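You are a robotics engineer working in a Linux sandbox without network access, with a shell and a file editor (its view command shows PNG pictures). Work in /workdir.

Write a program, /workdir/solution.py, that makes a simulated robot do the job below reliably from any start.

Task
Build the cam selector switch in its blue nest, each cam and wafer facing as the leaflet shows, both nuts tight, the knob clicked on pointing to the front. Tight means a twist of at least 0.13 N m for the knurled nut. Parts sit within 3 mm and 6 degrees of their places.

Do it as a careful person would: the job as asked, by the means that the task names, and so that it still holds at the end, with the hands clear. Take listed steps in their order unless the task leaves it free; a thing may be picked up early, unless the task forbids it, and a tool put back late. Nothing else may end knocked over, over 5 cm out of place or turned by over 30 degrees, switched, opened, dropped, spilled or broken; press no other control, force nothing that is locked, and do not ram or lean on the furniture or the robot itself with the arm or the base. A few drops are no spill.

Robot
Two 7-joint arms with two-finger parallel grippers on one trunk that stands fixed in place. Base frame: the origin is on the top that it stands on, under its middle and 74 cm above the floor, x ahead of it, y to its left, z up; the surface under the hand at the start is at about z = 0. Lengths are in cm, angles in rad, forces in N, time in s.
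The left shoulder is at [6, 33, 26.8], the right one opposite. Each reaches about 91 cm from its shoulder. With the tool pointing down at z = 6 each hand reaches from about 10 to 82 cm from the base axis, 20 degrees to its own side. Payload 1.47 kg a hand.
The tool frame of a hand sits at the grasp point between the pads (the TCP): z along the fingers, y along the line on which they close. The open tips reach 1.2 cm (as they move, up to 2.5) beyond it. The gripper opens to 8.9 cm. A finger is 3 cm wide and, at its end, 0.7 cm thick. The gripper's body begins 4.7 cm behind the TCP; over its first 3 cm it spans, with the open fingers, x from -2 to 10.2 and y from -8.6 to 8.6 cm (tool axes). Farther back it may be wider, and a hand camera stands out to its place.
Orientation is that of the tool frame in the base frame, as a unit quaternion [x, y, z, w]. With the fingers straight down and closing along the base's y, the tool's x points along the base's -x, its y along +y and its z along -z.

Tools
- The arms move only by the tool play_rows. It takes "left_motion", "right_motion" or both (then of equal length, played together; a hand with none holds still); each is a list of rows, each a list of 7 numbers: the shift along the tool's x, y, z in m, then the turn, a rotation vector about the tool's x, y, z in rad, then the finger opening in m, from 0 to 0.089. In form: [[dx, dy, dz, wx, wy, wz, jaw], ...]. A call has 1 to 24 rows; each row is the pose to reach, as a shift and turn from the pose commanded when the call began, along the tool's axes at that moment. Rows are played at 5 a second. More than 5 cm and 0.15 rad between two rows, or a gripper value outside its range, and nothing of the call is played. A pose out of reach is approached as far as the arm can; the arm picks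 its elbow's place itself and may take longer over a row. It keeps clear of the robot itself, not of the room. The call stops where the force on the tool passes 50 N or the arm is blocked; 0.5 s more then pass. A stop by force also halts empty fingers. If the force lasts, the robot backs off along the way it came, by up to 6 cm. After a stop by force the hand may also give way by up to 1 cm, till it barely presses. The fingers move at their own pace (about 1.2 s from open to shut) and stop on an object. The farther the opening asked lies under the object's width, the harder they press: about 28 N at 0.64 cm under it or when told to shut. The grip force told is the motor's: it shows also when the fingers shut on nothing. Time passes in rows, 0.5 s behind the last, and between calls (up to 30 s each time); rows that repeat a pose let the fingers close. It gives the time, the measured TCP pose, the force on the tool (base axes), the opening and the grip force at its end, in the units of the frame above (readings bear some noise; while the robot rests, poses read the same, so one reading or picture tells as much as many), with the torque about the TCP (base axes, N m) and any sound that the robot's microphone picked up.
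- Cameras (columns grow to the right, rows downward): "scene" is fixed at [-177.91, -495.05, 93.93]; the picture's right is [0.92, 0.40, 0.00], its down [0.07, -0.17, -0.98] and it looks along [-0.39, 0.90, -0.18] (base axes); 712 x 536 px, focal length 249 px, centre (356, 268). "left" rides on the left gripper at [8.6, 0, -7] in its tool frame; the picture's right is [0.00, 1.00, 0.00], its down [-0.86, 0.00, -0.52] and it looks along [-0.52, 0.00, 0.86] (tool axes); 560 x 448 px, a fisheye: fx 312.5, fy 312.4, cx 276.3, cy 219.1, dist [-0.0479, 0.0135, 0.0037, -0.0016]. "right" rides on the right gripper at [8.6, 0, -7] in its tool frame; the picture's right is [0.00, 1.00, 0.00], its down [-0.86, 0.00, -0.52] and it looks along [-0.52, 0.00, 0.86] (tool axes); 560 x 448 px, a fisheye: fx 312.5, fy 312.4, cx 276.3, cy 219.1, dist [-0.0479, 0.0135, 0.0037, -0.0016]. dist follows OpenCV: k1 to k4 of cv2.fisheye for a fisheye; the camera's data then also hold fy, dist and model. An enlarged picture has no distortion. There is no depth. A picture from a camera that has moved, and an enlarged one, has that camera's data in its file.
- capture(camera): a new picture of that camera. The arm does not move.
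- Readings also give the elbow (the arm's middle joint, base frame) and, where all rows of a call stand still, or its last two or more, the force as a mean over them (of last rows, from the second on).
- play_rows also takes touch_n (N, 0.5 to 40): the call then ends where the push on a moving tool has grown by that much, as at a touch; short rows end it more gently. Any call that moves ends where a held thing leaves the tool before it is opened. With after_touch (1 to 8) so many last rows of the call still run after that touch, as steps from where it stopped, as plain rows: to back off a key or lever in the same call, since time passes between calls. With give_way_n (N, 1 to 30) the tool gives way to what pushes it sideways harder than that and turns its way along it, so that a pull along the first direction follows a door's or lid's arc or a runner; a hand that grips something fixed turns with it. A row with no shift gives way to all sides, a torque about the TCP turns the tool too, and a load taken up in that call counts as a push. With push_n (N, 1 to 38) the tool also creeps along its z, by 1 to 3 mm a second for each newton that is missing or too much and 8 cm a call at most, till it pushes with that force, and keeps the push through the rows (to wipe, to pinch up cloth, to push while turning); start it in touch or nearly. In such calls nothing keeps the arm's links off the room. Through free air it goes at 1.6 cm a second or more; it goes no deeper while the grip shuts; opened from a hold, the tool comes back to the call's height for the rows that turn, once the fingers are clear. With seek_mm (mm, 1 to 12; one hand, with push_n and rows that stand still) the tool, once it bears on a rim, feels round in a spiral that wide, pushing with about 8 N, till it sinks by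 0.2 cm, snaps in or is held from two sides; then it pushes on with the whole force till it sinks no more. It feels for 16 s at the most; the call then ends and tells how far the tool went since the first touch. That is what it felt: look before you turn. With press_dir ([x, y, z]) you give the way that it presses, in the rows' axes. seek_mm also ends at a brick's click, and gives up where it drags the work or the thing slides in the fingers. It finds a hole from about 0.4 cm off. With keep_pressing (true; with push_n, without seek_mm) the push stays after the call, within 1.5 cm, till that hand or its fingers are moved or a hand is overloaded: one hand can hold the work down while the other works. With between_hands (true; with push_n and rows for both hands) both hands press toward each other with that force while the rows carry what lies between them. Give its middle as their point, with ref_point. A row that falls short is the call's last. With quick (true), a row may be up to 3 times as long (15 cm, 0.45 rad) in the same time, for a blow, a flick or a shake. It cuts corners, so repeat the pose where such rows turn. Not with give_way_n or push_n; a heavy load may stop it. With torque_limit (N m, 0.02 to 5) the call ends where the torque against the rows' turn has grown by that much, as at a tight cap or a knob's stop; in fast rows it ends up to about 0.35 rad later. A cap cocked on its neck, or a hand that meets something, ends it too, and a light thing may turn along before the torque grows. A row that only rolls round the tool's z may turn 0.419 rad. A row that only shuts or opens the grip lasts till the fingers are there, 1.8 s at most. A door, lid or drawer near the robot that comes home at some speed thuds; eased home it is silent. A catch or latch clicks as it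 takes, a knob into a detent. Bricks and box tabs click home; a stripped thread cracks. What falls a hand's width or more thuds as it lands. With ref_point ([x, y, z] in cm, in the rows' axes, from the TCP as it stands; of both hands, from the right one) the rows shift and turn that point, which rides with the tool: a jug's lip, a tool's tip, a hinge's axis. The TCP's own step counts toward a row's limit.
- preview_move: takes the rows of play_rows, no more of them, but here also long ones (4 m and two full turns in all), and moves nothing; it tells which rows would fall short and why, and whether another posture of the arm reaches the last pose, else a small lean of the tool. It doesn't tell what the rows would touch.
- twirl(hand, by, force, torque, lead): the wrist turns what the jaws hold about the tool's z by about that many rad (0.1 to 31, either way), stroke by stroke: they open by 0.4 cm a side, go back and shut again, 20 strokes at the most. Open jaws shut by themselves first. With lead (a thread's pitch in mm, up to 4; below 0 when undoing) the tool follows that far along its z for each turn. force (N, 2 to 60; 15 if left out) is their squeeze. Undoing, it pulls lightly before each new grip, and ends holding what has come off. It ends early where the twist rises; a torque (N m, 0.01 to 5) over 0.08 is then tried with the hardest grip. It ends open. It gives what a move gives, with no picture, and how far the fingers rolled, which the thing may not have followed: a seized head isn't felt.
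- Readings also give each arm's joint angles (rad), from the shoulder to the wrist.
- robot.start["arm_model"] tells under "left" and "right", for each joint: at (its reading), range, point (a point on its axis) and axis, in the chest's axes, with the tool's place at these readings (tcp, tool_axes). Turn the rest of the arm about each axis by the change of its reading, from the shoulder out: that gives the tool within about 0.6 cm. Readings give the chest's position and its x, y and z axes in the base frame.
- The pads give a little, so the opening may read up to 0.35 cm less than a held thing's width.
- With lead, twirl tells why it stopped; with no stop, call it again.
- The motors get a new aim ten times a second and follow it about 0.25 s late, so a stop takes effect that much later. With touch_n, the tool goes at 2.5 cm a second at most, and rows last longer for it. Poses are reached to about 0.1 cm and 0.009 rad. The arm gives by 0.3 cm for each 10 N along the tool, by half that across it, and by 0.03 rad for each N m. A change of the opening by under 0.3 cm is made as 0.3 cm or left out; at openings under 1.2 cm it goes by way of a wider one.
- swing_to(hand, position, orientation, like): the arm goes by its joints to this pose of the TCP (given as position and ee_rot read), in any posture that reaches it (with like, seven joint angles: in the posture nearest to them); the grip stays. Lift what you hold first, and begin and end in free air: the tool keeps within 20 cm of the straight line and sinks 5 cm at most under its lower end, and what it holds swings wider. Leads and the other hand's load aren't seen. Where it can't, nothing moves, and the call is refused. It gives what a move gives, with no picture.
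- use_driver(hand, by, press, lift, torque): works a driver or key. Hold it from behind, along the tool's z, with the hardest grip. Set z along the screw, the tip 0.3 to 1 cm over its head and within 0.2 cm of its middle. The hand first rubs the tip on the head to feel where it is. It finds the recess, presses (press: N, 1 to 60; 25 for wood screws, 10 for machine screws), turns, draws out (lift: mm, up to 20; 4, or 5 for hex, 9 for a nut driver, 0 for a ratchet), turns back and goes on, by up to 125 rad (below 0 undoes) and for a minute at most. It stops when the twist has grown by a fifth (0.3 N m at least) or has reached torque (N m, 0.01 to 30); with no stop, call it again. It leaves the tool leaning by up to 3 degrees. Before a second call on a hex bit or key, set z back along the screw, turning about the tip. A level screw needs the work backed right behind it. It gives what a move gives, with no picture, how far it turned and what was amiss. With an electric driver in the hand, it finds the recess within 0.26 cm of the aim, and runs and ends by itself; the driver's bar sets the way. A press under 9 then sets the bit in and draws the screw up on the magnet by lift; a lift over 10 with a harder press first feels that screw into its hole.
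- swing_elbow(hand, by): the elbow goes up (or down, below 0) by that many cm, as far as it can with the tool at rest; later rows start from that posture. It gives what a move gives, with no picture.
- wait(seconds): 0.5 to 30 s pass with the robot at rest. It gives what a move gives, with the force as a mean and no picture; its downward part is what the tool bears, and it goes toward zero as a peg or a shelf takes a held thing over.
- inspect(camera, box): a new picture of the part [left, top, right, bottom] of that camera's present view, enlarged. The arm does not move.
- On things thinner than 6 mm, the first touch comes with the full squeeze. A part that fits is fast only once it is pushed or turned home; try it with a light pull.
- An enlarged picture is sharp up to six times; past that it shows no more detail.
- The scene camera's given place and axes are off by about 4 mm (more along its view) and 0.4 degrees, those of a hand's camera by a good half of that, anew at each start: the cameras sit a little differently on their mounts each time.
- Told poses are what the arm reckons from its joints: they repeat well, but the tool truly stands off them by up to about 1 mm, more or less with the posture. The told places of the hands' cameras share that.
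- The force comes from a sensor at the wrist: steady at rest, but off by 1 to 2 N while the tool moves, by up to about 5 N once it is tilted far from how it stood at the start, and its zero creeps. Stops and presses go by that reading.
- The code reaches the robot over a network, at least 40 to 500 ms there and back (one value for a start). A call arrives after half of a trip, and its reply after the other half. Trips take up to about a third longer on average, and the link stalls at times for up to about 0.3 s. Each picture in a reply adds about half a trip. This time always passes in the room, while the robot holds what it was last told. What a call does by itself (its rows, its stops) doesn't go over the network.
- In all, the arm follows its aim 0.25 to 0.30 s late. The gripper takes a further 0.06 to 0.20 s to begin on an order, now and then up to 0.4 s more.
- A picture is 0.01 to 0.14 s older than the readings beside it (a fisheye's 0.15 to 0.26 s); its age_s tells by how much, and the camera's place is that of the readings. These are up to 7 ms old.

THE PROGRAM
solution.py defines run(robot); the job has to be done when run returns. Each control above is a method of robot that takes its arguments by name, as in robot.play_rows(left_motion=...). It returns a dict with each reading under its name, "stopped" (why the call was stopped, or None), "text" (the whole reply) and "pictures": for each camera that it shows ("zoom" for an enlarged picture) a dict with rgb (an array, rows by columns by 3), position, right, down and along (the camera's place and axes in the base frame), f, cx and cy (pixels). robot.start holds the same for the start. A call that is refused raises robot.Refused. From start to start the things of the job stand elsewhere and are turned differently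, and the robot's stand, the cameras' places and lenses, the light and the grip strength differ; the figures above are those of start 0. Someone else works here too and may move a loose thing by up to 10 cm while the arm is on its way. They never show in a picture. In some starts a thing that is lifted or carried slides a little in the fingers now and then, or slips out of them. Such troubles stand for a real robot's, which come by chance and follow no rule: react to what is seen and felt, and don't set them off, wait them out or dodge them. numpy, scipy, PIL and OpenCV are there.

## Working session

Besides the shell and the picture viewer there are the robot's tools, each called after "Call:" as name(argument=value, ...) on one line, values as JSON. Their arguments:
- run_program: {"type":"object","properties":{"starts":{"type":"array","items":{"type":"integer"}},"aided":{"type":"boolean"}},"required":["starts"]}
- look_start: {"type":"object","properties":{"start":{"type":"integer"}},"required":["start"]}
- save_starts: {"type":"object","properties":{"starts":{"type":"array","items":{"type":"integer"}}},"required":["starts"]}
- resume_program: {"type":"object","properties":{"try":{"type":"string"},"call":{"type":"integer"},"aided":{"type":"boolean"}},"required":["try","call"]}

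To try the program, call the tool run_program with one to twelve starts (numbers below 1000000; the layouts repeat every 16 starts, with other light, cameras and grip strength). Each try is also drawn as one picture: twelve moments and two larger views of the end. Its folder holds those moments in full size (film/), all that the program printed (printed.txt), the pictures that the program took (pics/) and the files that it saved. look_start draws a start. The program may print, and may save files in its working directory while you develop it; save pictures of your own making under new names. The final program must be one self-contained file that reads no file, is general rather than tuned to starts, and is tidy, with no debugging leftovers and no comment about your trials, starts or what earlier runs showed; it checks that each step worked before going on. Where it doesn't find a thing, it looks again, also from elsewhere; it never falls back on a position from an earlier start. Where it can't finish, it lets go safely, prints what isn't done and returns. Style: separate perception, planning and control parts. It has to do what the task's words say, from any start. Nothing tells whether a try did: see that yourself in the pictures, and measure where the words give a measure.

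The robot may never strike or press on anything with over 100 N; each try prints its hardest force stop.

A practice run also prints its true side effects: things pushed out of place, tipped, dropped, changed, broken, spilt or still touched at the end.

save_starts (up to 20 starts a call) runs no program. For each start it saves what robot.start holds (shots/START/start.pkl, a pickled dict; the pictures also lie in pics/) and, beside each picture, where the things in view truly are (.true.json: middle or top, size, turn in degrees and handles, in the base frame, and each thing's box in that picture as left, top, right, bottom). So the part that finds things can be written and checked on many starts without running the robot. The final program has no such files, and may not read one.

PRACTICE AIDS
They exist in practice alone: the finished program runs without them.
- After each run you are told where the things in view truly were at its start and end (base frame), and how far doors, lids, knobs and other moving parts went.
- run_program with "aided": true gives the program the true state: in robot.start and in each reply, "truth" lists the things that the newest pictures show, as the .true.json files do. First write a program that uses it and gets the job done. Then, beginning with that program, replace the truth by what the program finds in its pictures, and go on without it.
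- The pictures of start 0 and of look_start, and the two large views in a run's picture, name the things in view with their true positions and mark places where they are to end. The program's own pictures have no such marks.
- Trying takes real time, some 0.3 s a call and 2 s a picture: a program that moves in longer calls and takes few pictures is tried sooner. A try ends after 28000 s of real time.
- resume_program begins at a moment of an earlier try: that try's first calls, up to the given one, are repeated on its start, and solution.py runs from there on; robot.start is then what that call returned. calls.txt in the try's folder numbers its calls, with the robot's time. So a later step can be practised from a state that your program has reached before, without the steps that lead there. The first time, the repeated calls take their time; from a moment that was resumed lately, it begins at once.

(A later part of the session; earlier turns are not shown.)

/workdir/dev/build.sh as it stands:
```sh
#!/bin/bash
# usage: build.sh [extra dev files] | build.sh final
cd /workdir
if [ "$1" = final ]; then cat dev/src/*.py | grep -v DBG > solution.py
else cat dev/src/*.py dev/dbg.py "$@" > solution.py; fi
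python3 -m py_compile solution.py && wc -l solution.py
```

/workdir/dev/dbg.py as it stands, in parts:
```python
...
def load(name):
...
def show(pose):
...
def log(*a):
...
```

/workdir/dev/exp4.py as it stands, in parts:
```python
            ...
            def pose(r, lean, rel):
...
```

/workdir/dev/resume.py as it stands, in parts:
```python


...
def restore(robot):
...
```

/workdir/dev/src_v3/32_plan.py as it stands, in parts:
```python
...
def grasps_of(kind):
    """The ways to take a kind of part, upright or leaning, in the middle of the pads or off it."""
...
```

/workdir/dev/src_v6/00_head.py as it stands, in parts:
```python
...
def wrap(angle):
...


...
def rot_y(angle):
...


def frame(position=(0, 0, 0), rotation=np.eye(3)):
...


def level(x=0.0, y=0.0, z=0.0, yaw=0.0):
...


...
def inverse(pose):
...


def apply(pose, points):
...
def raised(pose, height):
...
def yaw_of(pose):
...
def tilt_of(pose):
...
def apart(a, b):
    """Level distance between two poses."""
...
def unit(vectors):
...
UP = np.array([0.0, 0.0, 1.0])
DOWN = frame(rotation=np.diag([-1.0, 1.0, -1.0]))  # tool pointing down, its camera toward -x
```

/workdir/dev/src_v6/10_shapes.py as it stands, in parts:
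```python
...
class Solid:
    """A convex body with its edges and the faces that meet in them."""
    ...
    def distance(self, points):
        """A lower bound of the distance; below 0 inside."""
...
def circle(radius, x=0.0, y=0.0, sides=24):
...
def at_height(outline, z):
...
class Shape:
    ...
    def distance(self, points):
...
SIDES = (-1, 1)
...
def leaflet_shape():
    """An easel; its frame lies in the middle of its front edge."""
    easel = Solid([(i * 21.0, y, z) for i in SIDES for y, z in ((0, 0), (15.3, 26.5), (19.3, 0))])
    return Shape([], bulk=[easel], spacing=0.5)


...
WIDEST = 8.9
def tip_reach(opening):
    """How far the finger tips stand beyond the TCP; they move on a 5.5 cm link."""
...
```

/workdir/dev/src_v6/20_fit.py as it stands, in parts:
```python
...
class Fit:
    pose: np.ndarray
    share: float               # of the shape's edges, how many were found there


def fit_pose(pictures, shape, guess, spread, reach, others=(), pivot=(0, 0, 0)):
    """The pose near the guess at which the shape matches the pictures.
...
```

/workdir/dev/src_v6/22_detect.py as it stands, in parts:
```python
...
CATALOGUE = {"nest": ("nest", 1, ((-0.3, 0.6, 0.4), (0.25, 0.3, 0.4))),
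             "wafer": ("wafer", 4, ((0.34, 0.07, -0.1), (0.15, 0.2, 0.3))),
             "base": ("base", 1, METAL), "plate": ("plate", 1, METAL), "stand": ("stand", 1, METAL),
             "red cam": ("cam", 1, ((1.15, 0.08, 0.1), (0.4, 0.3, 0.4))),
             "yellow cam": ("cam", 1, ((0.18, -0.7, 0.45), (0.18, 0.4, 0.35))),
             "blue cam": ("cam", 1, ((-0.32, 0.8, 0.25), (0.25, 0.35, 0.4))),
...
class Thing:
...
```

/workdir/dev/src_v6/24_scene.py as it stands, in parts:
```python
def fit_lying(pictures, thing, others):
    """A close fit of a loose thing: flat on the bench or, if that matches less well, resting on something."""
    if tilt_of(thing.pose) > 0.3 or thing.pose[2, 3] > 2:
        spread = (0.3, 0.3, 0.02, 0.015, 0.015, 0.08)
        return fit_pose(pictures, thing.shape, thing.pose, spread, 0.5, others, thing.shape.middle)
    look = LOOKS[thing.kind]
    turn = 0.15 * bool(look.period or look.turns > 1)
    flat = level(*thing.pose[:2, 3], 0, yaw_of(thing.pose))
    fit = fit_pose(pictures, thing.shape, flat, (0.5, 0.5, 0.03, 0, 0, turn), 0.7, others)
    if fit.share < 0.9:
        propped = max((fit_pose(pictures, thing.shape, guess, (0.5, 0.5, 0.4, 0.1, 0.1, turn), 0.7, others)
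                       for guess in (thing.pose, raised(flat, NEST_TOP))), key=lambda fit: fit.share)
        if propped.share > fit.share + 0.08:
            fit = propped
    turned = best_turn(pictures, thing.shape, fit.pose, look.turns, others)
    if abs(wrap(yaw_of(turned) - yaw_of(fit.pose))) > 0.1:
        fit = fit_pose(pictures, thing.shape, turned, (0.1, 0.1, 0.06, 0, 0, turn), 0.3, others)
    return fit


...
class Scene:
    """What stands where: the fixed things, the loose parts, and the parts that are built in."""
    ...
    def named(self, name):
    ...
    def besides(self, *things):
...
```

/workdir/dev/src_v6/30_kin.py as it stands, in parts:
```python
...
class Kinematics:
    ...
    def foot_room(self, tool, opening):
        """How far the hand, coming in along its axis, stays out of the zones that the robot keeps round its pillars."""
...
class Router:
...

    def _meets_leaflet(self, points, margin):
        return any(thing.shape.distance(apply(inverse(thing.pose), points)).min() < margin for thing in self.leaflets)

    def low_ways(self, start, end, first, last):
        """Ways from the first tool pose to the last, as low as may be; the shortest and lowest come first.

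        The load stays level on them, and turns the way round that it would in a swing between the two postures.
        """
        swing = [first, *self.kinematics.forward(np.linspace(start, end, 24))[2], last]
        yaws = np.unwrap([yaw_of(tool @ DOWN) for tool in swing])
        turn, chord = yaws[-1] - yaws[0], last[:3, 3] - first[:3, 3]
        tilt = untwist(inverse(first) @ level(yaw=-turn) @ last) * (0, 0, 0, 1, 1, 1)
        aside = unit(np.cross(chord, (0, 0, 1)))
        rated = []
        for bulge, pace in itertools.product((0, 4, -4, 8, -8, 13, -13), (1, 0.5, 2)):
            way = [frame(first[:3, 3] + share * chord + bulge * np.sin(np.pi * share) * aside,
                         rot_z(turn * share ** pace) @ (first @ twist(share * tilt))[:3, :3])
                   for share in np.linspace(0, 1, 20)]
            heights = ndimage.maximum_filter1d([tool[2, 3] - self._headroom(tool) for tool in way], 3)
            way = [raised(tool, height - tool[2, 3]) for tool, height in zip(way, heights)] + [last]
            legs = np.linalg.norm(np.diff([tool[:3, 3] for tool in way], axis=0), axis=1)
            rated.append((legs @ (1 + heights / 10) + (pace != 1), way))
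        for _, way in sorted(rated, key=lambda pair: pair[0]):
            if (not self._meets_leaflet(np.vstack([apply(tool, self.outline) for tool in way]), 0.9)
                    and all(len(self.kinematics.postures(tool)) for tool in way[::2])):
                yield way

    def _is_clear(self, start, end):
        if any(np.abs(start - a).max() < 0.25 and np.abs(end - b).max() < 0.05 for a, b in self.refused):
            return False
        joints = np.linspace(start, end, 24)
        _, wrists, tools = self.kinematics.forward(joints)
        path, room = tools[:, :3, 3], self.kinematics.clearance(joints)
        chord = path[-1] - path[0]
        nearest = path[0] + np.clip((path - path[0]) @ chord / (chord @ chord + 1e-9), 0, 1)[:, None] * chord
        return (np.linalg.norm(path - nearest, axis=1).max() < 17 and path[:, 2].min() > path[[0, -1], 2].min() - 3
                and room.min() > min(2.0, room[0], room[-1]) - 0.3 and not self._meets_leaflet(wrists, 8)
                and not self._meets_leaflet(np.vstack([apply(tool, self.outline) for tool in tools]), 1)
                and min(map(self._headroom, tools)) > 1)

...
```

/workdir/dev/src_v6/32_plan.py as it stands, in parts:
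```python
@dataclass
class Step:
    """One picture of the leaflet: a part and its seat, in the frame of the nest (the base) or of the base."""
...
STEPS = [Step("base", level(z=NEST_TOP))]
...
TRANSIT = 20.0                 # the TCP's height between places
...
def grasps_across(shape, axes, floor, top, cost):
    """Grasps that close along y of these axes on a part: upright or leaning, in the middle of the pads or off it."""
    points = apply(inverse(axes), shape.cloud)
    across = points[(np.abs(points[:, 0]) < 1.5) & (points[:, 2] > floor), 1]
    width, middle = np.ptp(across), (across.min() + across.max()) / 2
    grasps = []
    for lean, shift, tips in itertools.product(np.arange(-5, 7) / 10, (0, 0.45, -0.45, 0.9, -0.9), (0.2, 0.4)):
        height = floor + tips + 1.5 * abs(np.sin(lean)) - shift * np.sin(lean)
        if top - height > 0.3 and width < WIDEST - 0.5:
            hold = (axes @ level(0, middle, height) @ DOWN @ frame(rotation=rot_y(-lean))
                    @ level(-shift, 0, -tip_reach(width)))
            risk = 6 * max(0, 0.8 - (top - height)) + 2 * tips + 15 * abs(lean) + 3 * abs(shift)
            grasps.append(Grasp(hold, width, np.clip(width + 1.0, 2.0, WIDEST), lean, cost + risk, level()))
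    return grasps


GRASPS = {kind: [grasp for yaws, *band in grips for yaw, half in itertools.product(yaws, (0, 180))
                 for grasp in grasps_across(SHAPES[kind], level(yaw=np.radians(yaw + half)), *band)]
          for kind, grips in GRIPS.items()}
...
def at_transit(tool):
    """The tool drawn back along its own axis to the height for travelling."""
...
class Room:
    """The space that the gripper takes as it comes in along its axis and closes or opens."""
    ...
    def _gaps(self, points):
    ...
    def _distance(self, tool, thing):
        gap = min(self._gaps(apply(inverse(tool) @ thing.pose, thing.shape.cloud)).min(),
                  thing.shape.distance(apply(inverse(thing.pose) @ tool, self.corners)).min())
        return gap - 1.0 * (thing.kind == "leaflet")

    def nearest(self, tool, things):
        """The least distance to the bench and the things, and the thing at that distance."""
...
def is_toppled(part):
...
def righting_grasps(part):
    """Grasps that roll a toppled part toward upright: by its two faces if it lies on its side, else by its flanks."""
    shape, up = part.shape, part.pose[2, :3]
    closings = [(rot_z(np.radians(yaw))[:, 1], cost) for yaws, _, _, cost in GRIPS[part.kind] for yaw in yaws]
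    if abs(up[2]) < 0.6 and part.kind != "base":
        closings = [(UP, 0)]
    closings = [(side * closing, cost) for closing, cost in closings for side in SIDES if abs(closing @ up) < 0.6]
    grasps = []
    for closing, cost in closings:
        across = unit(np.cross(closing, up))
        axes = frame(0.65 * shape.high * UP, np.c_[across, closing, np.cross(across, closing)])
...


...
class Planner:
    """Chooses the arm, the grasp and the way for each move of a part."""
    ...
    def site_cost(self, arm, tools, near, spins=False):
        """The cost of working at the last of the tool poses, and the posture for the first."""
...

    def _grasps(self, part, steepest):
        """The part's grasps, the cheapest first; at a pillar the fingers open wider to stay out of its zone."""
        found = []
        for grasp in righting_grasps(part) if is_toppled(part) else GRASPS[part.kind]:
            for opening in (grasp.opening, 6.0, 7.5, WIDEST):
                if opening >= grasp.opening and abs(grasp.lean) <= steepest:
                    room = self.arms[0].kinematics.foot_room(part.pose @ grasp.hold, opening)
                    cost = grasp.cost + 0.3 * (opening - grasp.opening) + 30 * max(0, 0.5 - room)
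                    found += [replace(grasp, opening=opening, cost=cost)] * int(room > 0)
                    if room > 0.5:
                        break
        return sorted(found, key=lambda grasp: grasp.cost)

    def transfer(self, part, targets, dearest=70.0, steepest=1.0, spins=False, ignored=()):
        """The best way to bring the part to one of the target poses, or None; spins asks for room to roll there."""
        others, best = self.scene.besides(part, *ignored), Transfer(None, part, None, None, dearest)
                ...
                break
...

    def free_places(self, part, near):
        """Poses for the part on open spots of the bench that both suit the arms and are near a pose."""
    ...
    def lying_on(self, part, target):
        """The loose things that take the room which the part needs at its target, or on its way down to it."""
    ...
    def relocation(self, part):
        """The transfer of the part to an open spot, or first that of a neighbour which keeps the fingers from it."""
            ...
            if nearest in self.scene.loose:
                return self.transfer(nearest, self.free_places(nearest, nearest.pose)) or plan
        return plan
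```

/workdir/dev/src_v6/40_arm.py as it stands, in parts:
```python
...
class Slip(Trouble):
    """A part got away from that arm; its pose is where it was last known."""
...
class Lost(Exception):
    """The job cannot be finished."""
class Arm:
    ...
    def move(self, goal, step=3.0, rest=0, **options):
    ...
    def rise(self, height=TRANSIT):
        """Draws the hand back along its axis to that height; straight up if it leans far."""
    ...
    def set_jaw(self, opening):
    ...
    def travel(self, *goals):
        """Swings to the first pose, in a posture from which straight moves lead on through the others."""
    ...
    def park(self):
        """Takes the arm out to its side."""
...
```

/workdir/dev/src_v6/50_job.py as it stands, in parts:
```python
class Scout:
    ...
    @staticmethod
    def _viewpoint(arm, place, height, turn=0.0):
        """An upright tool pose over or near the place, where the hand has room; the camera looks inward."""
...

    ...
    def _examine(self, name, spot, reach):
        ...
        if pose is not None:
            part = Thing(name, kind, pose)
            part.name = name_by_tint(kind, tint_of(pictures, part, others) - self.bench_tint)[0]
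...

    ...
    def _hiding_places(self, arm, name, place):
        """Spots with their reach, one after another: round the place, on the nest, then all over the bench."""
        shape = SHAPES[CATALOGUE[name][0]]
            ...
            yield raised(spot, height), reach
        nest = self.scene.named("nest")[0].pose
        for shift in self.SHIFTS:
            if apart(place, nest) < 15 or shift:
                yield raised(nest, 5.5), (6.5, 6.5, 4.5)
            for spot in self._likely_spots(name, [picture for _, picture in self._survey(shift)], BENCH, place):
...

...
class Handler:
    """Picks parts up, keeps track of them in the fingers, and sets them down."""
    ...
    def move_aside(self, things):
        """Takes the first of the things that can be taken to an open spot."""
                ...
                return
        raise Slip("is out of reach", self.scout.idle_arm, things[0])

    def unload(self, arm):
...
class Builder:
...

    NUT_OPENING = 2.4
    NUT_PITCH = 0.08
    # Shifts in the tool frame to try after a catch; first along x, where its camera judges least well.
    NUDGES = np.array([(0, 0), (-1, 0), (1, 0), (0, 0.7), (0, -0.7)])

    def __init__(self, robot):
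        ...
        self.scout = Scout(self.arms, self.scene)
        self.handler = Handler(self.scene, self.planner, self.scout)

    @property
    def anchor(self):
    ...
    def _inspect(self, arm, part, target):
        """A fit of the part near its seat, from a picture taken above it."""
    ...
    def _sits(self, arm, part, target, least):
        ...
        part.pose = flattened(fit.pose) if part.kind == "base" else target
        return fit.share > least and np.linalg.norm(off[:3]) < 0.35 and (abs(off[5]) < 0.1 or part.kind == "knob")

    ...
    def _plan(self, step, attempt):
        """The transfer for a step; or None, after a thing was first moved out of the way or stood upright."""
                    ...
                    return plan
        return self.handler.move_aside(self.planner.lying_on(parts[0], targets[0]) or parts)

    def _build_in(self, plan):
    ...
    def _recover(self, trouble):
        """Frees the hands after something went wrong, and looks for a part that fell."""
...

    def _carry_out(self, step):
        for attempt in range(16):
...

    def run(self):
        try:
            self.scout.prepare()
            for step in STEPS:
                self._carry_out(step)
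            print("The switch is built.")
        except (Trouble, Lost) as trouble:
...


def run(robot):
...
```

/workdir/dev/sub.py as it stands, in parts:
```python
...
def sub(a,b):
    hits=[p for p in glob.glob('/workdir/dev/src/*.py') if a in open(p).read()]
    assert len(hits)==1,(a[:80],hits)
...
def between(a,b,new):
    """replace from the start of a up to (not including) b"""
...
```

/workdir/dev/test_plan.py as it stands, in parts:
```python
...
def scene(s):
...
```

```bash
cd /workdir; python3 - <<'E'
exec(open('/workdir/dev/sub.py').read())
# cam check and main loop
between('    def _carry_out(self, step):', '    def run(self):', '''    def _check_cam(self):
        """Looks at the cam in the uppermost wafer; if it has turned on the shaft, both count as loose again."""
        cam, wafer = self.scene.built[-2:]
        litter = [thing for thing in self.scene.loose if apart(thing.pose, cam.pose) < 3]
        if litter:
            self.handler.move_aside(litter)
        arm = self.scout.idle_arm
        if apart(arm.aim, cam.pose) < 3 or arm.travel(self.scout.viewpoint(arm, cam.pose, TRANSIT)):
            fit = self._inspect(arm, cam, cam.pose)
            log('DBG cam off', cam.name, '%.3f %.2f' % (wrap(yaw_of(fit.pose) - yaw_of(cam.pose)), fit.share))
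            if fit.share > 0.6 and abs(wrap(yaw_of(fit.pose) - yaw_of(cam.pose))) > self.CAM_PLAY:
                print(f"The {cam.name} has turned on the shaft and is set on again.")
                del self.scene.built[-2:]
                self.scene.loose += [replace(cam, pose=fit.pose), wafer]
                self.stirred = False
                self.handler.move_aside([wafer])
        self.stirred = False

    def _advance(self, attempt):
        """One try at the next step."""
        if self.stirred and self.scene.built and self.scene.built[-1].kind == "wafer":
            self._check_cam()
        plan = self._plan(STEPS[len(self.scene.built)], attempt)
        if plan:
            self.stirred = True
            self._build_in(plan)

    def _build(self):
        attempts = [0] * len(STEPS)
        while (number := len(self.scene.built)) < len(STEPS):
            if attempts[number] == 16:
                raise Lost(f"the {STEPS[number].name} could not be built in")
            try:
                self._advance(attempts[number])
            except Trouble as trouble:
                self._recover(trouble)
            attempts[number] += 1

''')
sub('''            for step in STEPS:
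                self._carry_out(step)
''', '''            self._build()
''')
sub('''        self.handler = Handler(self.scene, self.planner, self.scout)
''', '''        self.handler = Handler(self.scene, self.planner, self.scout)
        self.stirred = False               # whether the uppermost cam may have been touched since it was checked
''')
sub('''    NUT_PITCH = 0.08
''', '''    NUT_PITCH = 0.08
    CAM_PLAY = 0.06                        # how far a cam may stand turned on the shaft
''')
sub('''np.linalg.norm(off[:3]) < 0.35 and (abs(off[5]) < 0.1 or part.kind == "knob")''', '''np.linalg.norm(off[:3]) < 0.35 and abs(off[5]) < 0.17''')
for f in ['50_job.py']:
    p='/workdir/dev/src/'+f; s=open(p).read().replace('_viewpoint','viewpoint'); open(p,'w').write(s)
# examined
sub('''    pose: np.ndarray

    @property
    def shape''', '''    pose: np.ndarray
    examined: bool = False     # whether its pose was found from several sides, with any height and tilt

    @property
    def shape''')
sub('''    if tilt_of(thing.pose) > 0.3 or thing.pose[2, 3] > 2:
''', '''    slack = 0.3 if thing.examined else 1.0
    if tilt_of(thing.pose) > 0.3 * slack or thing.pose[2, 3] > 2 * slack:
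''')
sub('part = Thing(name, kind, pose)', 'part = Thing(name, kind, pose, examined=True)')
# leaflet
sub('''    """An easel; its frame lies in the middle of its front edge."""
    easel = Solid([(i * 21.0, y, z) for i in SIDES for y, z in ((0, 0), (15.3, 26.5), (19.3, 0))])''',
'''    """An easel, with a margin of 1 cm save at its foot; its frame lies in the middle of its front edge."""
    easel = Solid([(i * 22.0, y, z) for i in SIDES for y, z in ((0, 0), (0.6, 3), (14.2, 26.5), (19.3, 0))])''')
sub('''        gap = min(self._gaps(apply(inverse(tool) @ thing.pose, thing.shape.cloud)).min(),
                  thing.shape.distance(apply(inverse(thing.pose) @ tool, self.corners)).min())
        return gap - 1.0 * (thing.kind == "leaflet")''',
'''        return min(self._gaps(apply(inverse(tool) @ thing.pose, thing.shape.cloud)).min(),
                   thing.shape.distance(apply(inverse(thing.pose) @ tool, self.corners)).min())''')
sub('def _meets_leaflet(self, points, margin):', 'def _meets_leaflet(self, points, margin=0.0):')
sub('for tool in way]), 0.9)', 'for tool in way]))')
sub('self._meets_leaflet(wrists, 8)', 'self._meets_leaflet(wrists, 7)')
sub('for tool in tools]), 1)\n', 'for tool in tools]))\n')
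sub('(0, 0.45, -0.45, 0.9, -0.9), (0.2, 0.4)):', '(0, 0.45, -0.45, 0.9, -0.9), (0.2, 0.4, 0.6)):')
sub('''        closings = [(UP, 0)]
''', '''        closings = [(UP, 0), (unit(np.cross(UP, up)), 8)]
''')
sub('''"""Grasps that roll a toppled part toward upright: by its two faces if it lies on its side, else by its flanks."""''', '''"""Grasps that roll a toppled part toward upright: by its flanks or, if it lies on its side, by its two faces."""''')
E
cat > dev/test_state.py <<'E'
# plan from a saved state and the pose of a found part: python3 dev/test_state.py RUN STATE
exec(open('/workdir/dev/test_plan.py').read().split("if __name__")[0])
import re
def from_state(run, n):
    s=_pk.load(open('/workdir/runs/%s/state%02d.pkl'%(run,n),'rb'))
    sc=Scene([a.kinematics.shoulder for a in arms])
    for key, things in s['things'].items(): setattr(sc, key, [Thing(*t) for t in things])
    return sc, s
def describe(plan):
    if not plan: return None
    g=plan.grasp
    return '%s %s cost %.1f lean %.1f gcost %.1f width %.2f hold %s landing tilt %.0f'%(plan.part.name, plan.arm.hand, plan.cost, g.lean, g.cost, g.width, show(plan.part.pose@g.hold), np.degrees(tilt_of(g.landing)))
if __name__=='__main__':
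    sc,s=from_state(sys.argv[1],int(sys.argv[2])); print(s['text'])
    name=s['text'][4:].split(' slipped')[0].split(' is ')[0]
    P=Planner(sc,arms)
    for part in [t for t in sc.loose if t.name==name]:
        t=time.time(); print(show(part.pose), np.degrees(tilt_of(part.pose)).round(), describe(P.relocation(part)), '%.1f s'%(time.time()-t))
E
python3 dev/test_state.py 051_start106 24; python3 dev/test_state.py 051_start109 26
cat > dev/test_unbuild.py <<'E'
exec(open('/workdir/dev/test_state.py').read().split("if __name__=='__main__':\n    sc,s")[0])
for s in map(int,sys.argv[1:]):
    sc=scene(s); P=Planner(sc,arms); print('start',s)
    for step in STEPS[:9]:
        anchor=sc.built[0] if sc.built else sc.named('nest')[0]
        part=[t for t in sc.loose if t.name==step.name][0]
        sc.loose.remove(part); part.pose=anchor.pose@step.seat; sc.built.append(part)
        if step.name=='wafer':
            cam,wafer=sc.built[-2:]; del sc.built[-2:]; sc.loose+=[cam,wafer]
            t=time.time(); print('  ',describe(P.relocation(wafer)), '%.1f s'%(time.time()-t)); sc.loose.remove(wafer)
            seat=cam.pose; cam.pose=seat@level(yaw=0.11)
            t=time.time(); print('  ',describe(P.transfer(cam,[seat],22,0.25)), '%.1f s'%(time.time()-t))
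            cam.pose=seat; sc.loose.remove(cam); sc.built+=[cam,wafer]
E
python3 dev/test_unbuild.py 0 8
```

```text
the green cam is out of reach
[49.813 16.275 1.176 | yaw 121.85 tilt -57.28 -1.29] 90.0 green cam right cost 9.8 lean 0.0 gcost 8.8 width 2.82 hold [48.212 16.493 2.651 | yaw 1.29 tilt 0.00 -0.00] landing tilt 27 5.7 s
the nut is out of reach
[48.846 2.031 0.980 | yaw 74.02 tilt 24.82 -51.64] 90.0 nut left cost 7.8 lean 0.0 gcost 3.2 width 1.08 hold [48.260 1.175 3.673 | yaw 25.67 tilt -0.20 0.42] landing tilt 56 6.0 s
start 0
   wafer right cost 5.9 lean 0.0 gcost 3.0 width 4.86 hold [30.662 -2.947 6.923 | yaw -90.37 tilt 0.00 0.00] landing tilt 0 0.6 s
   red cam right cost 7.9 lean 0.0 gcost 7.2 width 2.98 hold [30.328 -2.982 7.108 | yaw -84.07 tilt 0.00 0.00] landing tilt 0 6.6 s
   wafer right cost 2.7 lean 0.0 gcost 1.4 width 4.86 hold [30.662 -2.947 7.823 | yaw -90.37 tilt 0.00 0.00] landing tilt 0 0.3 s
   yellow cam left cost 2.1 lean 0.0 gcost 1.6 width 2.31 hold [30.662 -2.947 8.034 | yaw 65.93 tilt 0.00 0.00] landing tilt 0 0.4 s
   wafer right cost 2.1 lean 0.0 gcost 1.4 width 4.86 hold [30.662 -2.947 8.923 | yaw -90.37 tilt 0.00 0.00] landing tilt 0 0.3 s
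   blue cam left cost 3.3 lean 0.0 gcost 1.6 width 2.31 hold [30.662 -2.947 9.134 | yaw 35.93 tilt 0.00 0.00] landing tilt 0 0.6 s
   wafer right cost 2.0 lean 0.0 gcost 1.4 width 4.86 hold [30.662 -2.947 10.023 | yaw -90.37 tilt 0.00 0.00] landing tilt 0 0.2 s
   green cam right cost 2.3 lean 0.0 gcost 1.6 width 2.31 hold [30.662 -2.947 10.234 | yaw -114.07 tilt 0.00 0.00] landing tilt 0 0.5 s
start 8
   wafer left cost 6.0 lean 0.0 gcost 3.0 width 4.86 hold [25.321 -18.012 6.923 | yaw 90.21 tilt 0.00 0.00] landing tilt 0 0.6 s
   red cam left cost 8.2 lean 0.0 gcost 7.2 width 2.98 hold [24.988 -18.050 7.108 | yaw 96.51 tilt 0.00 0.00] landing tilt 0 6.4 s
   wafer left cost 3.0 lean 0.0 gcost 1.4 width 4.86 hold [25.321 -18.012 7.823 | yaw -89.79 tilt 0.00 0.00] landing tilt 0 0.3 s
   yellow cam left cost 2.6 lean 0.0 gcost 1.6 width 2.31 hold [25.321 -18.012 8.034 | yaw -113.49 tilt 0.00 0.00] landing tilt 0 0.4 s
   wafer left cost 2.2 lean 0.0 gcost 1.4 width 4.86 hold [25.321 -18.012 8.923 | yaw 90.21 tilt 0.00 0.00] landing tilt 0 0.3 s
   blue cam left cost 3.8 lean 0.0 gcost 1.6 width 2.31 hold [25.321 -18.012 9.134 | yaw -143.49 tilt 0.00 0.00] landing tilt 0 0.9 s
   wafer left cost 3.0 lean 0.0 gcost 1.4 width 4.86 hold [25.321 -18.012 10.023 | yaw -89.79 tilt 0.00 0.00] landing tilt 0 0.3 s
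   green cam left cost 2.6 lean 0.0 gcost 1.6 width 2.31 hold [25.321 -18.012 10.234 | yaw -113.49 tilt 0.00 0.00] landing tilt 0 0.5 s
```

```bash
cd /workdir; cat > /tmp/t.py <<'E'
exec(open('/workdir/dev/test_state.py').read().split("if __name__=='__main__':\n    sc,s")[0])
sc,s=from_state('051_start108',12); print([ (t.name, show(t.pose)) for t in sc.loose], show(sc.built[0].pose))
nut=Thing('nut','nut',level(29.716,-1.318,9.894,1.0)@frame(rotation=rot_y(np.pi-0.01)),True); sc.loose.append(nut)
P=Planner(sc,arms); places=P.free_places(nut,nut.pose)
g=righting_grasps(nut); print(len(g), np.percentile([x.cost for x in g],[0,10,50,90,100]))
for d in (70,200):
    t=time.time(); print(describe(P.transfer(nut,places,d)), time.time()-t)
for lean in np.arange(-5,7)/10:
    print(lean, min([x.cost for x in g if x.lean==lean],default=None), max([Room(x.width,x.opening).nearest(nut.pose@x.hold,sc.besides(nut))[0] for x in g if x.lean==lean],default=None))
E
python3 /tmp/t.py; grep -n "STATE 4 " -B6 -A14 runs/051_start105/log.txt | cut -c1-250
```

```text
[('knob', '[33.513 -46.290 0.059 | yaw -110.39 tilt 0.00 0.00]'), ('nut', '[38.007 -16.995 -0.003 | yaw 0.00 tilt 0.00 0.00]')] [30.541 -2.945 1.286 | yaw -90.27 tilt -0.08 0.05]
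480 [ 0.     6.022 19.412 34.681 39.109]
None 9.156306982040405
None 9.547550439834595
-0.5 24.272287382973467 -0.21910716244140271
-0.4 33.23634923814526 -0.2537263356779871
-0.3 36.8691919010681 -0.21081166164407072
-0.2 24.742015510607864 -0.11948843346236915
-0.1 12.526729609824365 -0.14335656851650125
0.0 3.588357663607063 -0.16814504050749823
0.1 0.0 -0.14335656851650125
0.2 6.092579119364046 -0.11948843346236915
0.3 12.887799287088235 -0.21081166164407072
0.4 18.84259710092757 -0.2537263356779871
0.5 17.829764635206196 -0.21910716244140271
0.6 None None
421-     r t 545.6 [27.530 -39.340 5.600 | yaw 160.90 tilt 10.90 -3.91] miss [0.008 0.053 0.007] F [-0.4 -0.2  0.4] Mz 0.0 gap 3.29 
422-     r t 548.1 [27.100 -39.120 3.180 | yaw 160.90 tilt 10.90 -3.91] miss [ 0.02  -0.015 -0.026] F [-0.5  0.   0.4] Mz 0.0 gap 3.29 
423-     r t 549.8 [27.090 -39.120 3.170 | yaw 160.90 tilt 10.90 -3.91] miss [ 0.013 -0.012 -0.015] F [-0.5 -0.1  0.3] Mz 0.0 gap 2.28 
424-     r t 551.6 [27.080 -39.190 6.170 | yaw 160.90 tilt 10.92 -3.80] miss [ 0.026  0.058 -0.017] F [-0.6 -0.1  0. ] Mz 0.01 gap 2.28 
425-     r t 554.5 [28.850 -17.950 10.320 | yaw -154.80 tilt 10.49 4.80] miss [-0.078 -0.024 -0.019] F [ 0.  -0.4  0.7] Mz 0.0 gap 3.29 
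426-     r t 556.1 [28.950 -17.980 10.320 | yaw -154.80 tilt 10.52 4.69] miss [-0.001  0.046 -0.034] F [ 0.1 -0.4  0.6] Mz -0.01 gap 0.0 
427:STATE 4 556.1
428-TROUBLE the yellow cam slipped out of the fingers
429-     r t 557.6 [30.670 -17.130 20.030 | yaw -154.80 tilt 10.52 4.69] miss [-0.063 -0.01  -0.018] F [-0.1 -0.2  0.6] Mz 0.01 gap 0.0 
430-     r t 559.7 [30.690 -17.110 20.010 | yaw -154.80 tilt 10.52 4.69] miss [-0.033 -0.02  -0.003] F [ 0.  -0.2  0.5] Mz 0.01 gap 8.88 
431-     swing [ 0.582 -0.733 -0.     2.538 -0.     1.337 -0.9  ] off 0.01
432-     r t 562.0 [28.560 -18.170 27.000 | yaw -94.94 tilt 0.08 -0.08] miss [-0.018  0.012  0.   ] F [-0.4  0.   0.6] Mz 0.02 gap 8.88 
433-     r t 562.9 [28.560 -18.140 27.000 | yaw -94.94 tilt 0.16 -0.01] miss [0.012 0.009 0.   ] F [-0.4  0.1  0.6] Mz 0.02 gap 8.88 
434-     swing [ 0.582 -0.733 -0.     2.538 -0.     1.337  0.9  ] off 0.03
435-     r t 566.0 [28.550 -18.150 26.970 | yaw 161.94 tilt 0.10 -0.13] miss [-0.    -0.001  0.03 ] F [ 0.  -0.2  0.6] Mz 0.01 gap 8.88 
436-     r t 566.9 [28.550 -18.160 26.970 | yaw 161.81 tilt 0.10 -0.13] miss [0.003 0.009 0.03 ] F [ 0.1 -0.2  0.5] Mz 0.01 gap 8.88 
437-   still there plate [30.163 -23.279 1.018 | yaw 124.07 tilt 6.71 -11.82] 0.93
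438-   still there blue cam [21.643 -22.210 0.023 | yaw -138.34 tilt 0.00 0.00] 0.89
439-   still there green cam [32.461 -29.187 0.013 | yaw 63.75 tilt 0.00 0.00] 0.96
440-   still there knob [32.895 -45.091 0.027 | yaw -138.89 tilt 0.00 0.00] 0.99
441-   still there nut [34.584 -12.473 0.000 | yaw 0.00 tilt 0.00 0.00] 1.00
```

```bash
cd /workdir; python3 - <<'E'
exec(open('/workdir/dev/sub.py').read())
sub('''        nest = self.scene.named("nest")[0].pose
        for shift in self.SHIFTS:''', '''        nest = self.scene.named("nest")[0].pose
        if apart(place, nest) > 4:
            yield level(x, y, 2.5), (6.5, 6.5, 2.5)
        for shift in self.SHIFTS:''')
sub('"""Spots with their reach, one after another: round the place, on the nest, then all over the bench."""',
    '"""Spots with their reach, one after another: round the place, on things there, on the nest, then anywhere."""')
sub('''                return self.transfer(nearest, self.free_places(nearest, nearest.pose)) or plan
        return plan
''', '''                return self.transfer(nearest, self.free_places(nearest, nearest.pose)) or plan
        return plan

    def drag(self, part):
        """An arm and the tool poses through which its shut tips draw the part, by its top, into the open; or None."""
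        others, points = self.scene.besides(part), apply(part.pose, part.shape.cloud)
        top = points[points[:, 2] > points[:, 2].max() - 0.1].mean(0)
        waist = np.c_[points[:, :2], np.full(len(points), points[:, 2].mean())]

        def freedom(shifts):
            gaps = np.array([min(thing.shape.distance(apply(inverse(thing.pose), waist + shift)).min()
                                 for thing in others) for shift in shifts])
            return gaps.sum() + 10 * np.minimum(gaps, 0).sum()

        ways = sorted((np.outer(np.linspace(0, 1, 6), way) for way in at_height(circle(4.0), 0)), key=freedom)
        for shifts, edge, yaw in itertools.product(ways[:-7:-1], (0, 1, -1), np.arange(12) * np.pi / 6):
            tools = [level(*(top + shift), yaw) @ DOWN @ level(edge, 0, -tip_reach(0)) for shift in shifts]
            if all(Room(0, 0).nearest(tool, others)[0] > 0.1 for tool in tools):
                for arm in self.arms:
                    cost = self.site_cost(arm, [at_transit(tools[0]), tools[0], tools[-1]], arm.joints)[0]
                    if cost < 12 and arm.kinematics.foot_room(tools[0], 0) > 0:
                        return arm, tools[0], tools[-1]
        return None
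''')
sub('''        raise Slip("is out of reach", self.scout.idle_arm, things[0])
''', '''        self._drag(things[0])
        raise Slip("could not be gripped where it lay", self.scout.idle_arm, things[0])

    def _drag(self, part):
        """Draws a part that leaves the fingers no room a little way into the open."""
        plan = self.planner.drag(part)
        log('  drag', plan and (plan[0].hand, show(plan[1]), show(plan[2])))  # DBG
        if plan:
            arm, first, last = plan
            arm.rise()
            arm.set_jaw(0)
            if arm.travel(at_transit(first), first, last) and arm.move(raised(first, 1)):
                arm.move(raised(first, -0.2), step=0.1, touch_n=2)
                arm.move(raised(last, arm.aim[2, 3] - last[2, 3]), step=0.4, push_n=4)
            arm.rise()
''')
sub('self.planner.lying_on(parts[0], targets[0]) or parts)', 'self.planner.lying_on(parts[0], targets[0]) or parts[:1])')
E
cat >> /tmp/t.py <<'E'
t=time.time(); d=P.drag(nut); print(d and (d[0].hand, show(d[1]), show(d[2])), time.time()-t)
E
sed -i '/^for d in/,/^    print(lean/d' /tmp/t.py; python3 /tmp/t.py
cat > dev/exp8.py <<'E'


def run(robot):
    b, arm, s = restore(robot)
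    name = s['text'][4:].split(' slipped')[0].split(' is not')[0]
    global STEPS
    STEPS = STEPS[:len(b.scene.built) + 1 + (name == 'nut' and b.scene.built[-1].kind != 'nut')]
    b.stirred = True
    try:
        b._recover(Slip('slipped', arm, Thing(name, CATALOGUE[name][0], level(*arm.tool[:2, 3]))))
        b._build()
    except Lost as lost:
        print('LOST', lost)
    for a in b.arms: a.park()
    truth = robot.capture(camera='scene').get('truth')
    if truth:
        for t in truth['things'] if isinstance(truth, dict) else truth:
            if t.get('tilt', 0) > 3: print('DBG tilted', t['name'], t['centre'], t['tilt'])
E
dev/build.sh dev/resume.py dev/exp8.py
grep -n " 1545.4 s" runs/051_start108/calls.txt; grep -n " 556.1 s" runs/051_start105/calls.txt; grep "^STATE\|^TROUBLE" runs/051_start107/log.txt | paste - - | head -8;  grep "^STATE\|^TROUBLE" runs/051_start106/log.txt | paste - - | sed -n 8,12p; grep "^STATE\|^TROUBLE" runs/051_start109/log.txt | paste - - | sed -n 10,13p
```

```text
[('knob', '[33.513 -46.290 0.059 | yaw -110.39 tilt 0.00 0.00]'), ('nut', '[38.007 -16.995 -0.003 | yaw 0.00 tilt 0.00 0.00]')] [30.541 -2.945 1.286 | yaw -90.27 tilt -0.08 0.05]
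480 [ 0.     6.022 19.412 34.681 39.109]
('left', '[28.719 -1.330 12.306 | yaw 0.00 tilt 0.00 0.00]', '[26.719 2.134 12.306 | yaw 0.00 tilt 0.00 0.00]') 0.713630199432373
2329 solution.py
911:911 1545.4 s play_rows
327:327 556.1 s play_rows
STATE 1 152.9	TROUBLE the base slipped out of the fingers
STATE 2 262.9	TROUBLE the red cam slipped out of the fingers
STATE 3 456.8	TROUBLE the wafer slipped out of the fingers
STATE 4 542.2	TROUBLE the yellow cam is not where it was seen
STATE 5 596.0	TROUBLE the yellow cam slipped out of the fingers
STATE 6 765.0	TROUBLE the wafer slipped out of the fingers
STATE 7 888.7	TROUBLE the blue cam slipped out of the fingers
TROUBLE the blue cam needs another grasp	STATE 8 949.5
TROUBLE the blue cam slipped out of the fingers	STATE 8 1027.1
TROUBLE the blue cam slipped out of the fingers	STATE 9 1233.8
TROUBLE the wafer slipped out of the fingers	STATE 10 1348.7
TROUBLE the green cam slipped out of the fingers	STATE 11 1492.8
TROUBLE the green cam is out of reach	STATE 12 1540.5
STATE 10 1191.4	TROUBLE the plate is not at its seat
STATE 11 1281.4	TROUBLE the nut slipped out of the fingers
STATE 12 1449.2	TROUBLE the nut is out of reach
STATE 13 1482.9	TROUBLE the nut is out of reach
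```

```bash
cd /workdir; grep -n " 888.7 s" runs/051_start107/calls.txt; grep -n " 1348.7 s" runs/051_start106/calls.txt; grep -n " 1281.4 s" runs/051_start109/calls.txt
```

```text
474:474 888.7 s play_rows
676:676 1348.7 s play_rows
755:755 1281.4 s play_rows
```

Call:
resume_program(try="051_start108", call=911, aided=true)

```text
start 108: the program ran to its end; ended at 2721 s after 522 calls; force stops 0; side effects: sl nut0 on the floor; picture: runs/053_start108/film.png
truly, at the start (base frame, cm): oven thermostat middle [18.0, -1.3, 5.1], turned 17.0 degrees; red switch cam middle [29.0, -21.6, 0.5], turned -104.0 degrees; contact wafer middle [21.3, 22.2, 0.5], turned -99.0 degrees; yellow switch cam middle [29.3, -39.9, 0.5], turned 19.0 degrees; contact wafer middle [36.3, 16.1, 0.5], turned 40.0 degrees; blue switch cam middle [18.4, -38.6, 0.5], turned -94.0 degrees; contact wafer middle [22.1, 40.1, 0.5], turned 7.0 degrees; green switch cam middle [29.3, -32.6, 0.5], turned -7.0 degrees; contact wafer middle [33.4, 35.0, 0.5], turned -112.0 degrees; selector front plate middle [15.1, -19.1, 0.7], turned 144.0 degrees; knurled nut middle [39.5, -9.4, 0.6], turned -20.0 degrees; knurled nut middle [37.9, -17.0, 0.6], turned -75.0 degrees; selector knob middle [33.4, -46.4, 1.0], turned -115.0 degrees; selector switch leaflet middle [58.2, -10.0, 13.3], turned -96.0 degrees
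truly, at the end (base frame, cm): oven thermostat middle [30.7, -3.0, 6.3], turned -92.0 degrees; contact wafer middle [30.0, -2.9, 6.8], turned -92.0 degrees; contact wafer middle [30.0, -2.9, 4.6], turned -92.0 degrees; contact wafer middle [30.0, -3.0, 7.9], turned -92.0 degrees; contact wafer middle [30.0, -2.9, 5.7], turned -92.0 degrees; selector front plate middle [30.5, -3.0, 9.2], turned 88.0 degrees; knurled nut middle [30.6, 0.3, 9.3], turned -8.0 degrees; selector knob middle [33.4, -46.4, 1.0], turned -115.0 degrees
DBG state /workdir/runs/051_start108/state12.pkl 1545.4 1545.4
Trying again: the nut slipped.
DBG found nut [29.725 -1.311  9.338] tilt 180
Trying again: the nut could not be gripped where it lay.
LOST no nut was found
```

Call:
resume_program(try="051_start105", call=327, aided=true)

```text
start 105: the program ran to its end; ended at 680 s after 60 calls; force stops 0; side effects: none; picture: runs/054_start105/film.png
truly, at the start (base frame, cm): oven thermostat middle [11.4, -8.5, 5.1], turned 171.0 degrees; red switch cam middle [12.9, -19.9, 0.5], turned -64.0 degrees; contact wafer middle [18.1, 23.8, 0.5], turned -100.0 degrees; yellow switch cam middle [26.9, -39.2, 0.5], turned -42.0 degrees; contact wafer middle [44.2, 26.5, 0.5], turned -45.0 degrees; blue switch cam middle [21.4, -22.4, 0.5], turned -140.0 degrees; contact wafer middle [21.5, 39.3, 0.5], turned -68.0 degrees; green switch cam middle [32.7, -28.8, 0.5], turned 59.0 degrees; contact wafer middle [33.7, 41.3, 0.5], turned -78.0 degrees; selector front plate middle [30.3, -23.4, 1.7], turned -56.0 degrees; knurled nut middle [34.6, -12.4, 0.6], turned -96.0 degrees; selector knob middle [32.9, -45.2, 1.0], turned -142.0 degrees; selector switch leaflet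 middle [48.4, -8.2, 13.3], turned -86.0 degrees
truly, at the end (base frame, cm): oven thermostat middle [30.8, -3.0, 6.3], turned -90.0 degrees; red switch cam middle [30.2, -2.9, 4.6], turned -180.0 degrees; contact wafer middle [18.1, 23.8, 0.5], turned -100.0 degrees; yellow switch cam middle [30.5, -2.6, 5.7], turned 90.0 degrees; contact wafer middle [30.0, -2.9, 4.6], turned 90.0 degrees; blue switch cam middle [21.4, -22.4, 0.5], turned -140.0 degrees; contact wafer middle [21.5, 39.3, 0.5], turned -68.0 degrees; green switch cam middle [32.7, -28.8, 0.5], turned 59.0 degrees; contact wafer middle [33.7, 41.3, 0.5], turned -78.0 degrees; selector front plate middle [30.4, -23.4, 1.7], turned -56.0 degrees; knurled nut middle [34.6, -12.4, 0.6], turned -96.0 degrees; selector knob middle [32.9, -45.2, 1.0], turned -142.0 degrees
DBG state /workdir/runs/051_start105/state04.pkl 556.1 556.1
Trying again: the yellow cam slipped.
DBG found yellow cam [ 28.361 -22.369   2.127] tilt 12
DBG tilted contact wafer [30.0, -2.9, 4.6] 180
DBG tilted selector front plate [30.4, -23.4, 1.7] 13
```

```bash
cd /workdir; ls runs | tail -4; grep -n "drag" -A14 runs/053_start108/log.txt | cut -c1-220 | head -60
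```

```text
052_start120
052_start121
053_start108
054_start105
43:  drag ('left', '[28.713 -1.318 12.290 | yaw 0.00 tilt 0.00 0.00]', '[26.713 2.146 12.290 | yaw 0.00 tilt 0.00 0.00]')
44-     l t 1624.3 [26.570 -3.200 19.950 | yaw 4.13 tilt 0.11 0.12] miss [-0.041  0.016  0.05 ] F [ 0.4 -0.2  0.4] Mz 0.01 gap 0.0 
45-     swing [ 0.691 -0.167  0.283  2.298  0.055  1.005 -2.2  ] off 0.01
46-     l t 1625.4 [28.730 -1.340 20.020 | yaw -0.23 tilt 0.11 0.11] miss [-0.017 -0.022 -0.02 ] F [ 0.4 -0.4  0.7] Mz 0.02 gap 0.0 
47-     l t 1626.8 [28.730 -1.340 13.270 | yaw -0.11 tilt 0.11 -0.00] miss [-0.017 -0.022  0.02 ] F [ 0.3 -0.3  0.6] Mz 0.02 gap 0.0 
48-     l t 1629.8 [28.730 -1.290 12.320 | yaw -0.11 tilt 0.11 -0.00] miss [-0.017  0.028 -0.23 ] F [ 0.6 -0.4  1. ] Mz 0.02 gap 0.0 stopped in row 12 (left hand): the force on the tool changed by as much as was asked; t
49-     l t 1632.5 [26.690 2.110 12.140 | yaw -0.11 tilt 0.00 0.11] miss [ 0.023 -0.036  0.18 ] F [0.3 0.1 2.2] Mz 0.02 gap 0.0 
50-     l t 1633.7 [26.660 2.090 19.860 | yaw -0.11 tilt 0.00 0.23] miss [ 0.053 -0.056  0.14 ] F [ 0.4 -0.2  0.6] Mz 0.01 gap 0.0 
51-TROUBLE the nut could not be gripped where it lay
52-     l t 1635.8 [26.670 2.070 19.830 | yaw 0.23 tilt 0.11 0.11] miss [ 0.043 -0.076  0.17 ] F [ 0.3 -0.4  0.5] Mz 0.01 gap 8.88  heard: thud, thud
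53-     swing [ 0.671 -0.207  0.271  2.131  0.059  1.211  0.85 ] off 0.02
54-     l t 1640.2 [29.740 -1.310 26.940 | yaw 176.10 tilt -0.12 -0.11] miss [ 0.017 -0.002  0.06 ] F [ 0.5 -0.4  0.5] Mz 0.02 gap 8.88 
55-     l t 1641.2 [29.730 -1.320 26.940 | yaw 175.99 tilt -0.12 -0.11] miss [0.007 0.009 0.06 ] F [ 0.6 -0.4  0.6] Mz 0.01 gap 8.88 
56-     swing [ 0.671 -0.207  0.271  2.131  0.059  1.211 -0.95 ] off 0.05
57-     l t 1644.3 [29.770 -1.300 26.980 | yaw 72.91 tilt -0.04 0.25] miss [-0.024 -0.042  0.02 ] F [ 0.5 -0.3  0.5] Mz 0.02 gap 8.88 
```

```bash
cd /workdir; python3 - <<'E'
exec(open('/workdir/dev/sub.py').read())
between('    def drag(self, part):', None, '''    def _slides(self, part):
        """Level shifts that keep the part on what it lies on and make room for the fingers; the best come first."""
        others, points = self.scene.besides(part), apply(part.pose, part.shape.cloud)
        waist = at_height(points[:, :2], points[:, 2].mean())
        foot = at_height([waist[:, :2].mean(0)], points[:, 2].min() - 0.1)
        grasps = sorted(grasps_of(part), key=lambda grasp: grasp.cost)[:40]

        def gap(places):
            return min(thing.shape.distance(apply(inverse(thing.pose), places)).min() for thing in others)

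        rated = []
        for shift in at_height(np.vstack([circle(length, sides=12) for length in (1, 2, 4)]), 0):
            borne = foot[0, 2] < 0.1 or gap(foot + shift) < 0.1
            if borne and min(gap(waist + shift * k / 4) for k in (1, 2, 3, 4)) >= min(0, gap(waist)):
                room = max(Room(grasp.width, grasp.opening).nearest(frame(shift) @ part.pose @ grasp.hold, others)[0]
                           for grasp in grasps)
                rated += [(min(room, 0.4) + 0.05 * gap(waist + shift), shift)] * int(room > 0.1)
        return [shift for _, shift in sorted(rated, key=lambda pair: -pair[0])]

    def drag(self, part):
        """An arm and the tool poses between which its shut tips draw the part along by its top; or None."""
        others, points = self.scene.besides(part), apply(part.pose, part.shape.cloud)
        top = points[points[:, 2] > points[:, 2].max() - 0.1].mean(0)
        for shift, edge, yaw in itertools.product(self._slides(part)[:6], (0, 1, -1), np.arange(12) * np.pi / 6):
            tools = [level(*(top + shift * k / 4), yaw) @ DOWN @ level(edge, 0, -tip_reach(0)) for k in range(5)]
            if all(Room(0, 0).nearest(tool, others)[0] > 0.1 for tool in tools):
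                for arm in self.arms:
                    cost = self.site_cost(arm, [at_transit(tools[0]), tools[0], tools[-1]], arm.joints)[0]
                    if cost < 12 and arm.kinematics.foot_room(tools[0], 0) > 0:
                        return arm, tools[0], tools[-1]
        return None


''')
sub('''@dataclass
class Transfer:''', '''def grasps_of(part):
    return righting_grasps(part) if is_toppled(part) else GRASPS[part.kind]


@dataclass
class Transfer:''')
sub('for grasp in righting_grasps(part) if is_toppled(part) else GRASPS[part.kind]:', 'for grasp in grasps_of(part):')
sub('"""Draws a part that leaves the fingers no room a little way into the open."""', '"""Draws a part that leaves the fingers no room a little way aside."""')
E
tail -c 200 dev/src/32_plan.py | cat -A | tail -4; python3 /tmp/t.py; dev/build.sh dev/resume.py dev/exp8.py
```

```text
                        return arm, tools[0], tools[-1]$
        return None$
$
$
[('knob', '[33.513 -46.290 0.059 | yaw -110.39 tilt 0.00 0.00]'), ('nut', '[38.007 -16.995 -0.003 | yaw 0.00 tilt 0.00 0.00]')] [30.541 -2.945 1.286 | yaw -90.27 tilt -0.08 0.05]
480 [ 0.     6.022 19.412 34.681 39.109]
None 1.530792474746704
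2344 solution.py
```

```bash
cd /workdir; python3 - <<'E'
exec(open('/workdir/dev/sub.py').read())
sub('>= min(0, gap(waist)):', '> min(0, gap(waist)) - 0.1:')
sub('grasps = sorted(grasps_of(part), key=lambda grasp: grasp.cost)[:40]', 'grasps = sorted(grasps_of(part), key=lambda grasp: grasp.cost)[:80]')
E
cat >> /tmp/t.py <<'E'
print(P._slides(nut))
for sh in P._slides(nut)[:3]:
    n2=replace(nut,pose=frame(sh)@nut.pose); sc.loose[-1]=n2
    print(sh, describe(P.relocation(n2)))
E
python3 /tmp/t.py
```

```text
[('knob', '[33.513 -46.290 0.059 | yaw -110.39 tilt 0.00 0.00]'), ('nut', '[38.007 -16.995 -0.003 | yaw 0.00 tilt 0.00 0.00]')] [30.541 -2.945 1.286 | yaw -90.27 tilt -0.08 0.05]
480 [ 0.     6.022 19.412 34.681 39.109]
None 6.990017414093018
[]
```

```bash
cd /workdir; cat > /tmp/t2.py <<'E'
exec(open('/workdir/dev/test_state.py').read().split("if __name__=='__main__':\n    sc,s")[0])
sc,s=from_state('051_start108',12)
nut=Thing('nut','nut',level(29.716,-1.318,9.894,1.0)@frame(rotation=rot_y(np.pi-0.01)),True); sc.loose.append(nut)
P=Planner(sc,arms); G=sorted(grasps_of(nut),key=lambda g:g.cost); others=sc.besides(nut)
print(show(sc.built[-1].pose))
for sh in [(1,0,0),(0.83,0.25,0),(0.87,0.5,0)]:
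    r=[Room(g.width,g.opening).nearest(frame(sh)@nut.pose@g.hold,others) for g in G]
    k=int(np.argmax([x[0] for x in r])); print(sh,k,r[k][0],r[k][1].name,G[k].cost,G[k].lean,G[k].opening,show(frame(sh)@nut.pose@G[k].hold), max(x[0] for x in r[:80]))
E
python3 /tmp/t2.py
```

```text
[30.532 -2.940 8.526 | yaw 89.73 tilt -0.08 0.05]
(1, 0, 0) 157 0.009599738156188753 plate 13.647453598093882 -0.1 2.94 [30.403 -0.749 11.829 | yaw -62.68 tilt 2.18 -5.31] -0.05654565855294358
(0.83, 0.25, 0) 310 0.10595300289912338 plate 21.42803011013438 0.2 2.94 [30.554 -0.676 11.940 | yaw 87.32 tilt -0.82 -11.36] 0.10271273900405609
(0.87, 0.5, 0) 307 0.11421891511908476 plate 21.35482475384 0.2 2.94 [30.392 -0.480 11.940 | yaw 117.34 tilt 4.79 -10.34] 0.07798832006221934
```

```bash
cd /workdir; python3 - <<'E'
exec(open('/workdir/dev/sub.py').read())
between('    def _grasps(self, part, steepest):', '    def transfer(', '''    def _grasps(self, part, steepest):
        """The part's grasps, the cheapest first; the fingers may open less in a tight place, and more at a pillar."""
        found = []
        for grasp in grasps_of(part):
            for opening in (grasp.release, grasp.opening, 6.0, 7.5, WIDEST):
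                if opening >= grasp.release and abs(grasp.lean) <= steepest:
                    room = self.arms[0].kinematics.foot_room(part.pose @ grasp.hold, opening)
                    wider = opening - grasp.opening
                    cost = grasp.cost + max(0.3 * wider, -12 * wider) + 30 * max(0, 0.5 - room)
                    found += [replace(grasp, opening=opening, cost=cost)] * int(room > 0)
                    if room > 0.5 and wider >= 0:
                        break
        return sorted(found, key=lambda grasp: grasp.cost)

''')
sub('room = max(Room(grasp.width, grasp.opening).nearest(frame(shift)', 'room = max(Room(grasp.width, grasp.release).nearest(frame(shift)')
E
python3 /tmp/t.py; dev/build.sh dev/resume.py dev/exp8.py
```

```text
[('knob', '[33.513 -46.290 0.059 | yaw -110.39 tilt 0.00 0.00]'), ('nut', '[38.007 -16.995 -0.003 | yaw 0.00 tilt 0.00 0.00]')] [30.541 -2.945 1.286 | yaw -90.27 tilt -0.08 0.05]
480 [ 0.     6.022 19.412 34.681 39.109]
('left', '[28.719 -1.330 12.306 | yaw 0.00 tilt 0.00 0.00]', '[29.585 -0.830 12.306 | yaw 0.00 tilt 0.00 0.00]') 7.917564392089844
[array([0.866, 0.5  , 0.   ]), array([1., 0., 0.])]
[0.866 0.5   0.   ] nut left cost 9.4 lean 0.1 gcost 6.0 width 1.94 hold [30.628 0.332 11.629 | yaw -92.72 tilt -0.01 5.73] landing tilt 105
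[1. 0. 0.] nut left cost 10.8 lean 0.1 gcost 6.0 width 1.94 hold [30.762 -0.168 11.629 | yaw -92.72 tilt -0.01 5.73] landing tilt 105
2345 solution.py
```

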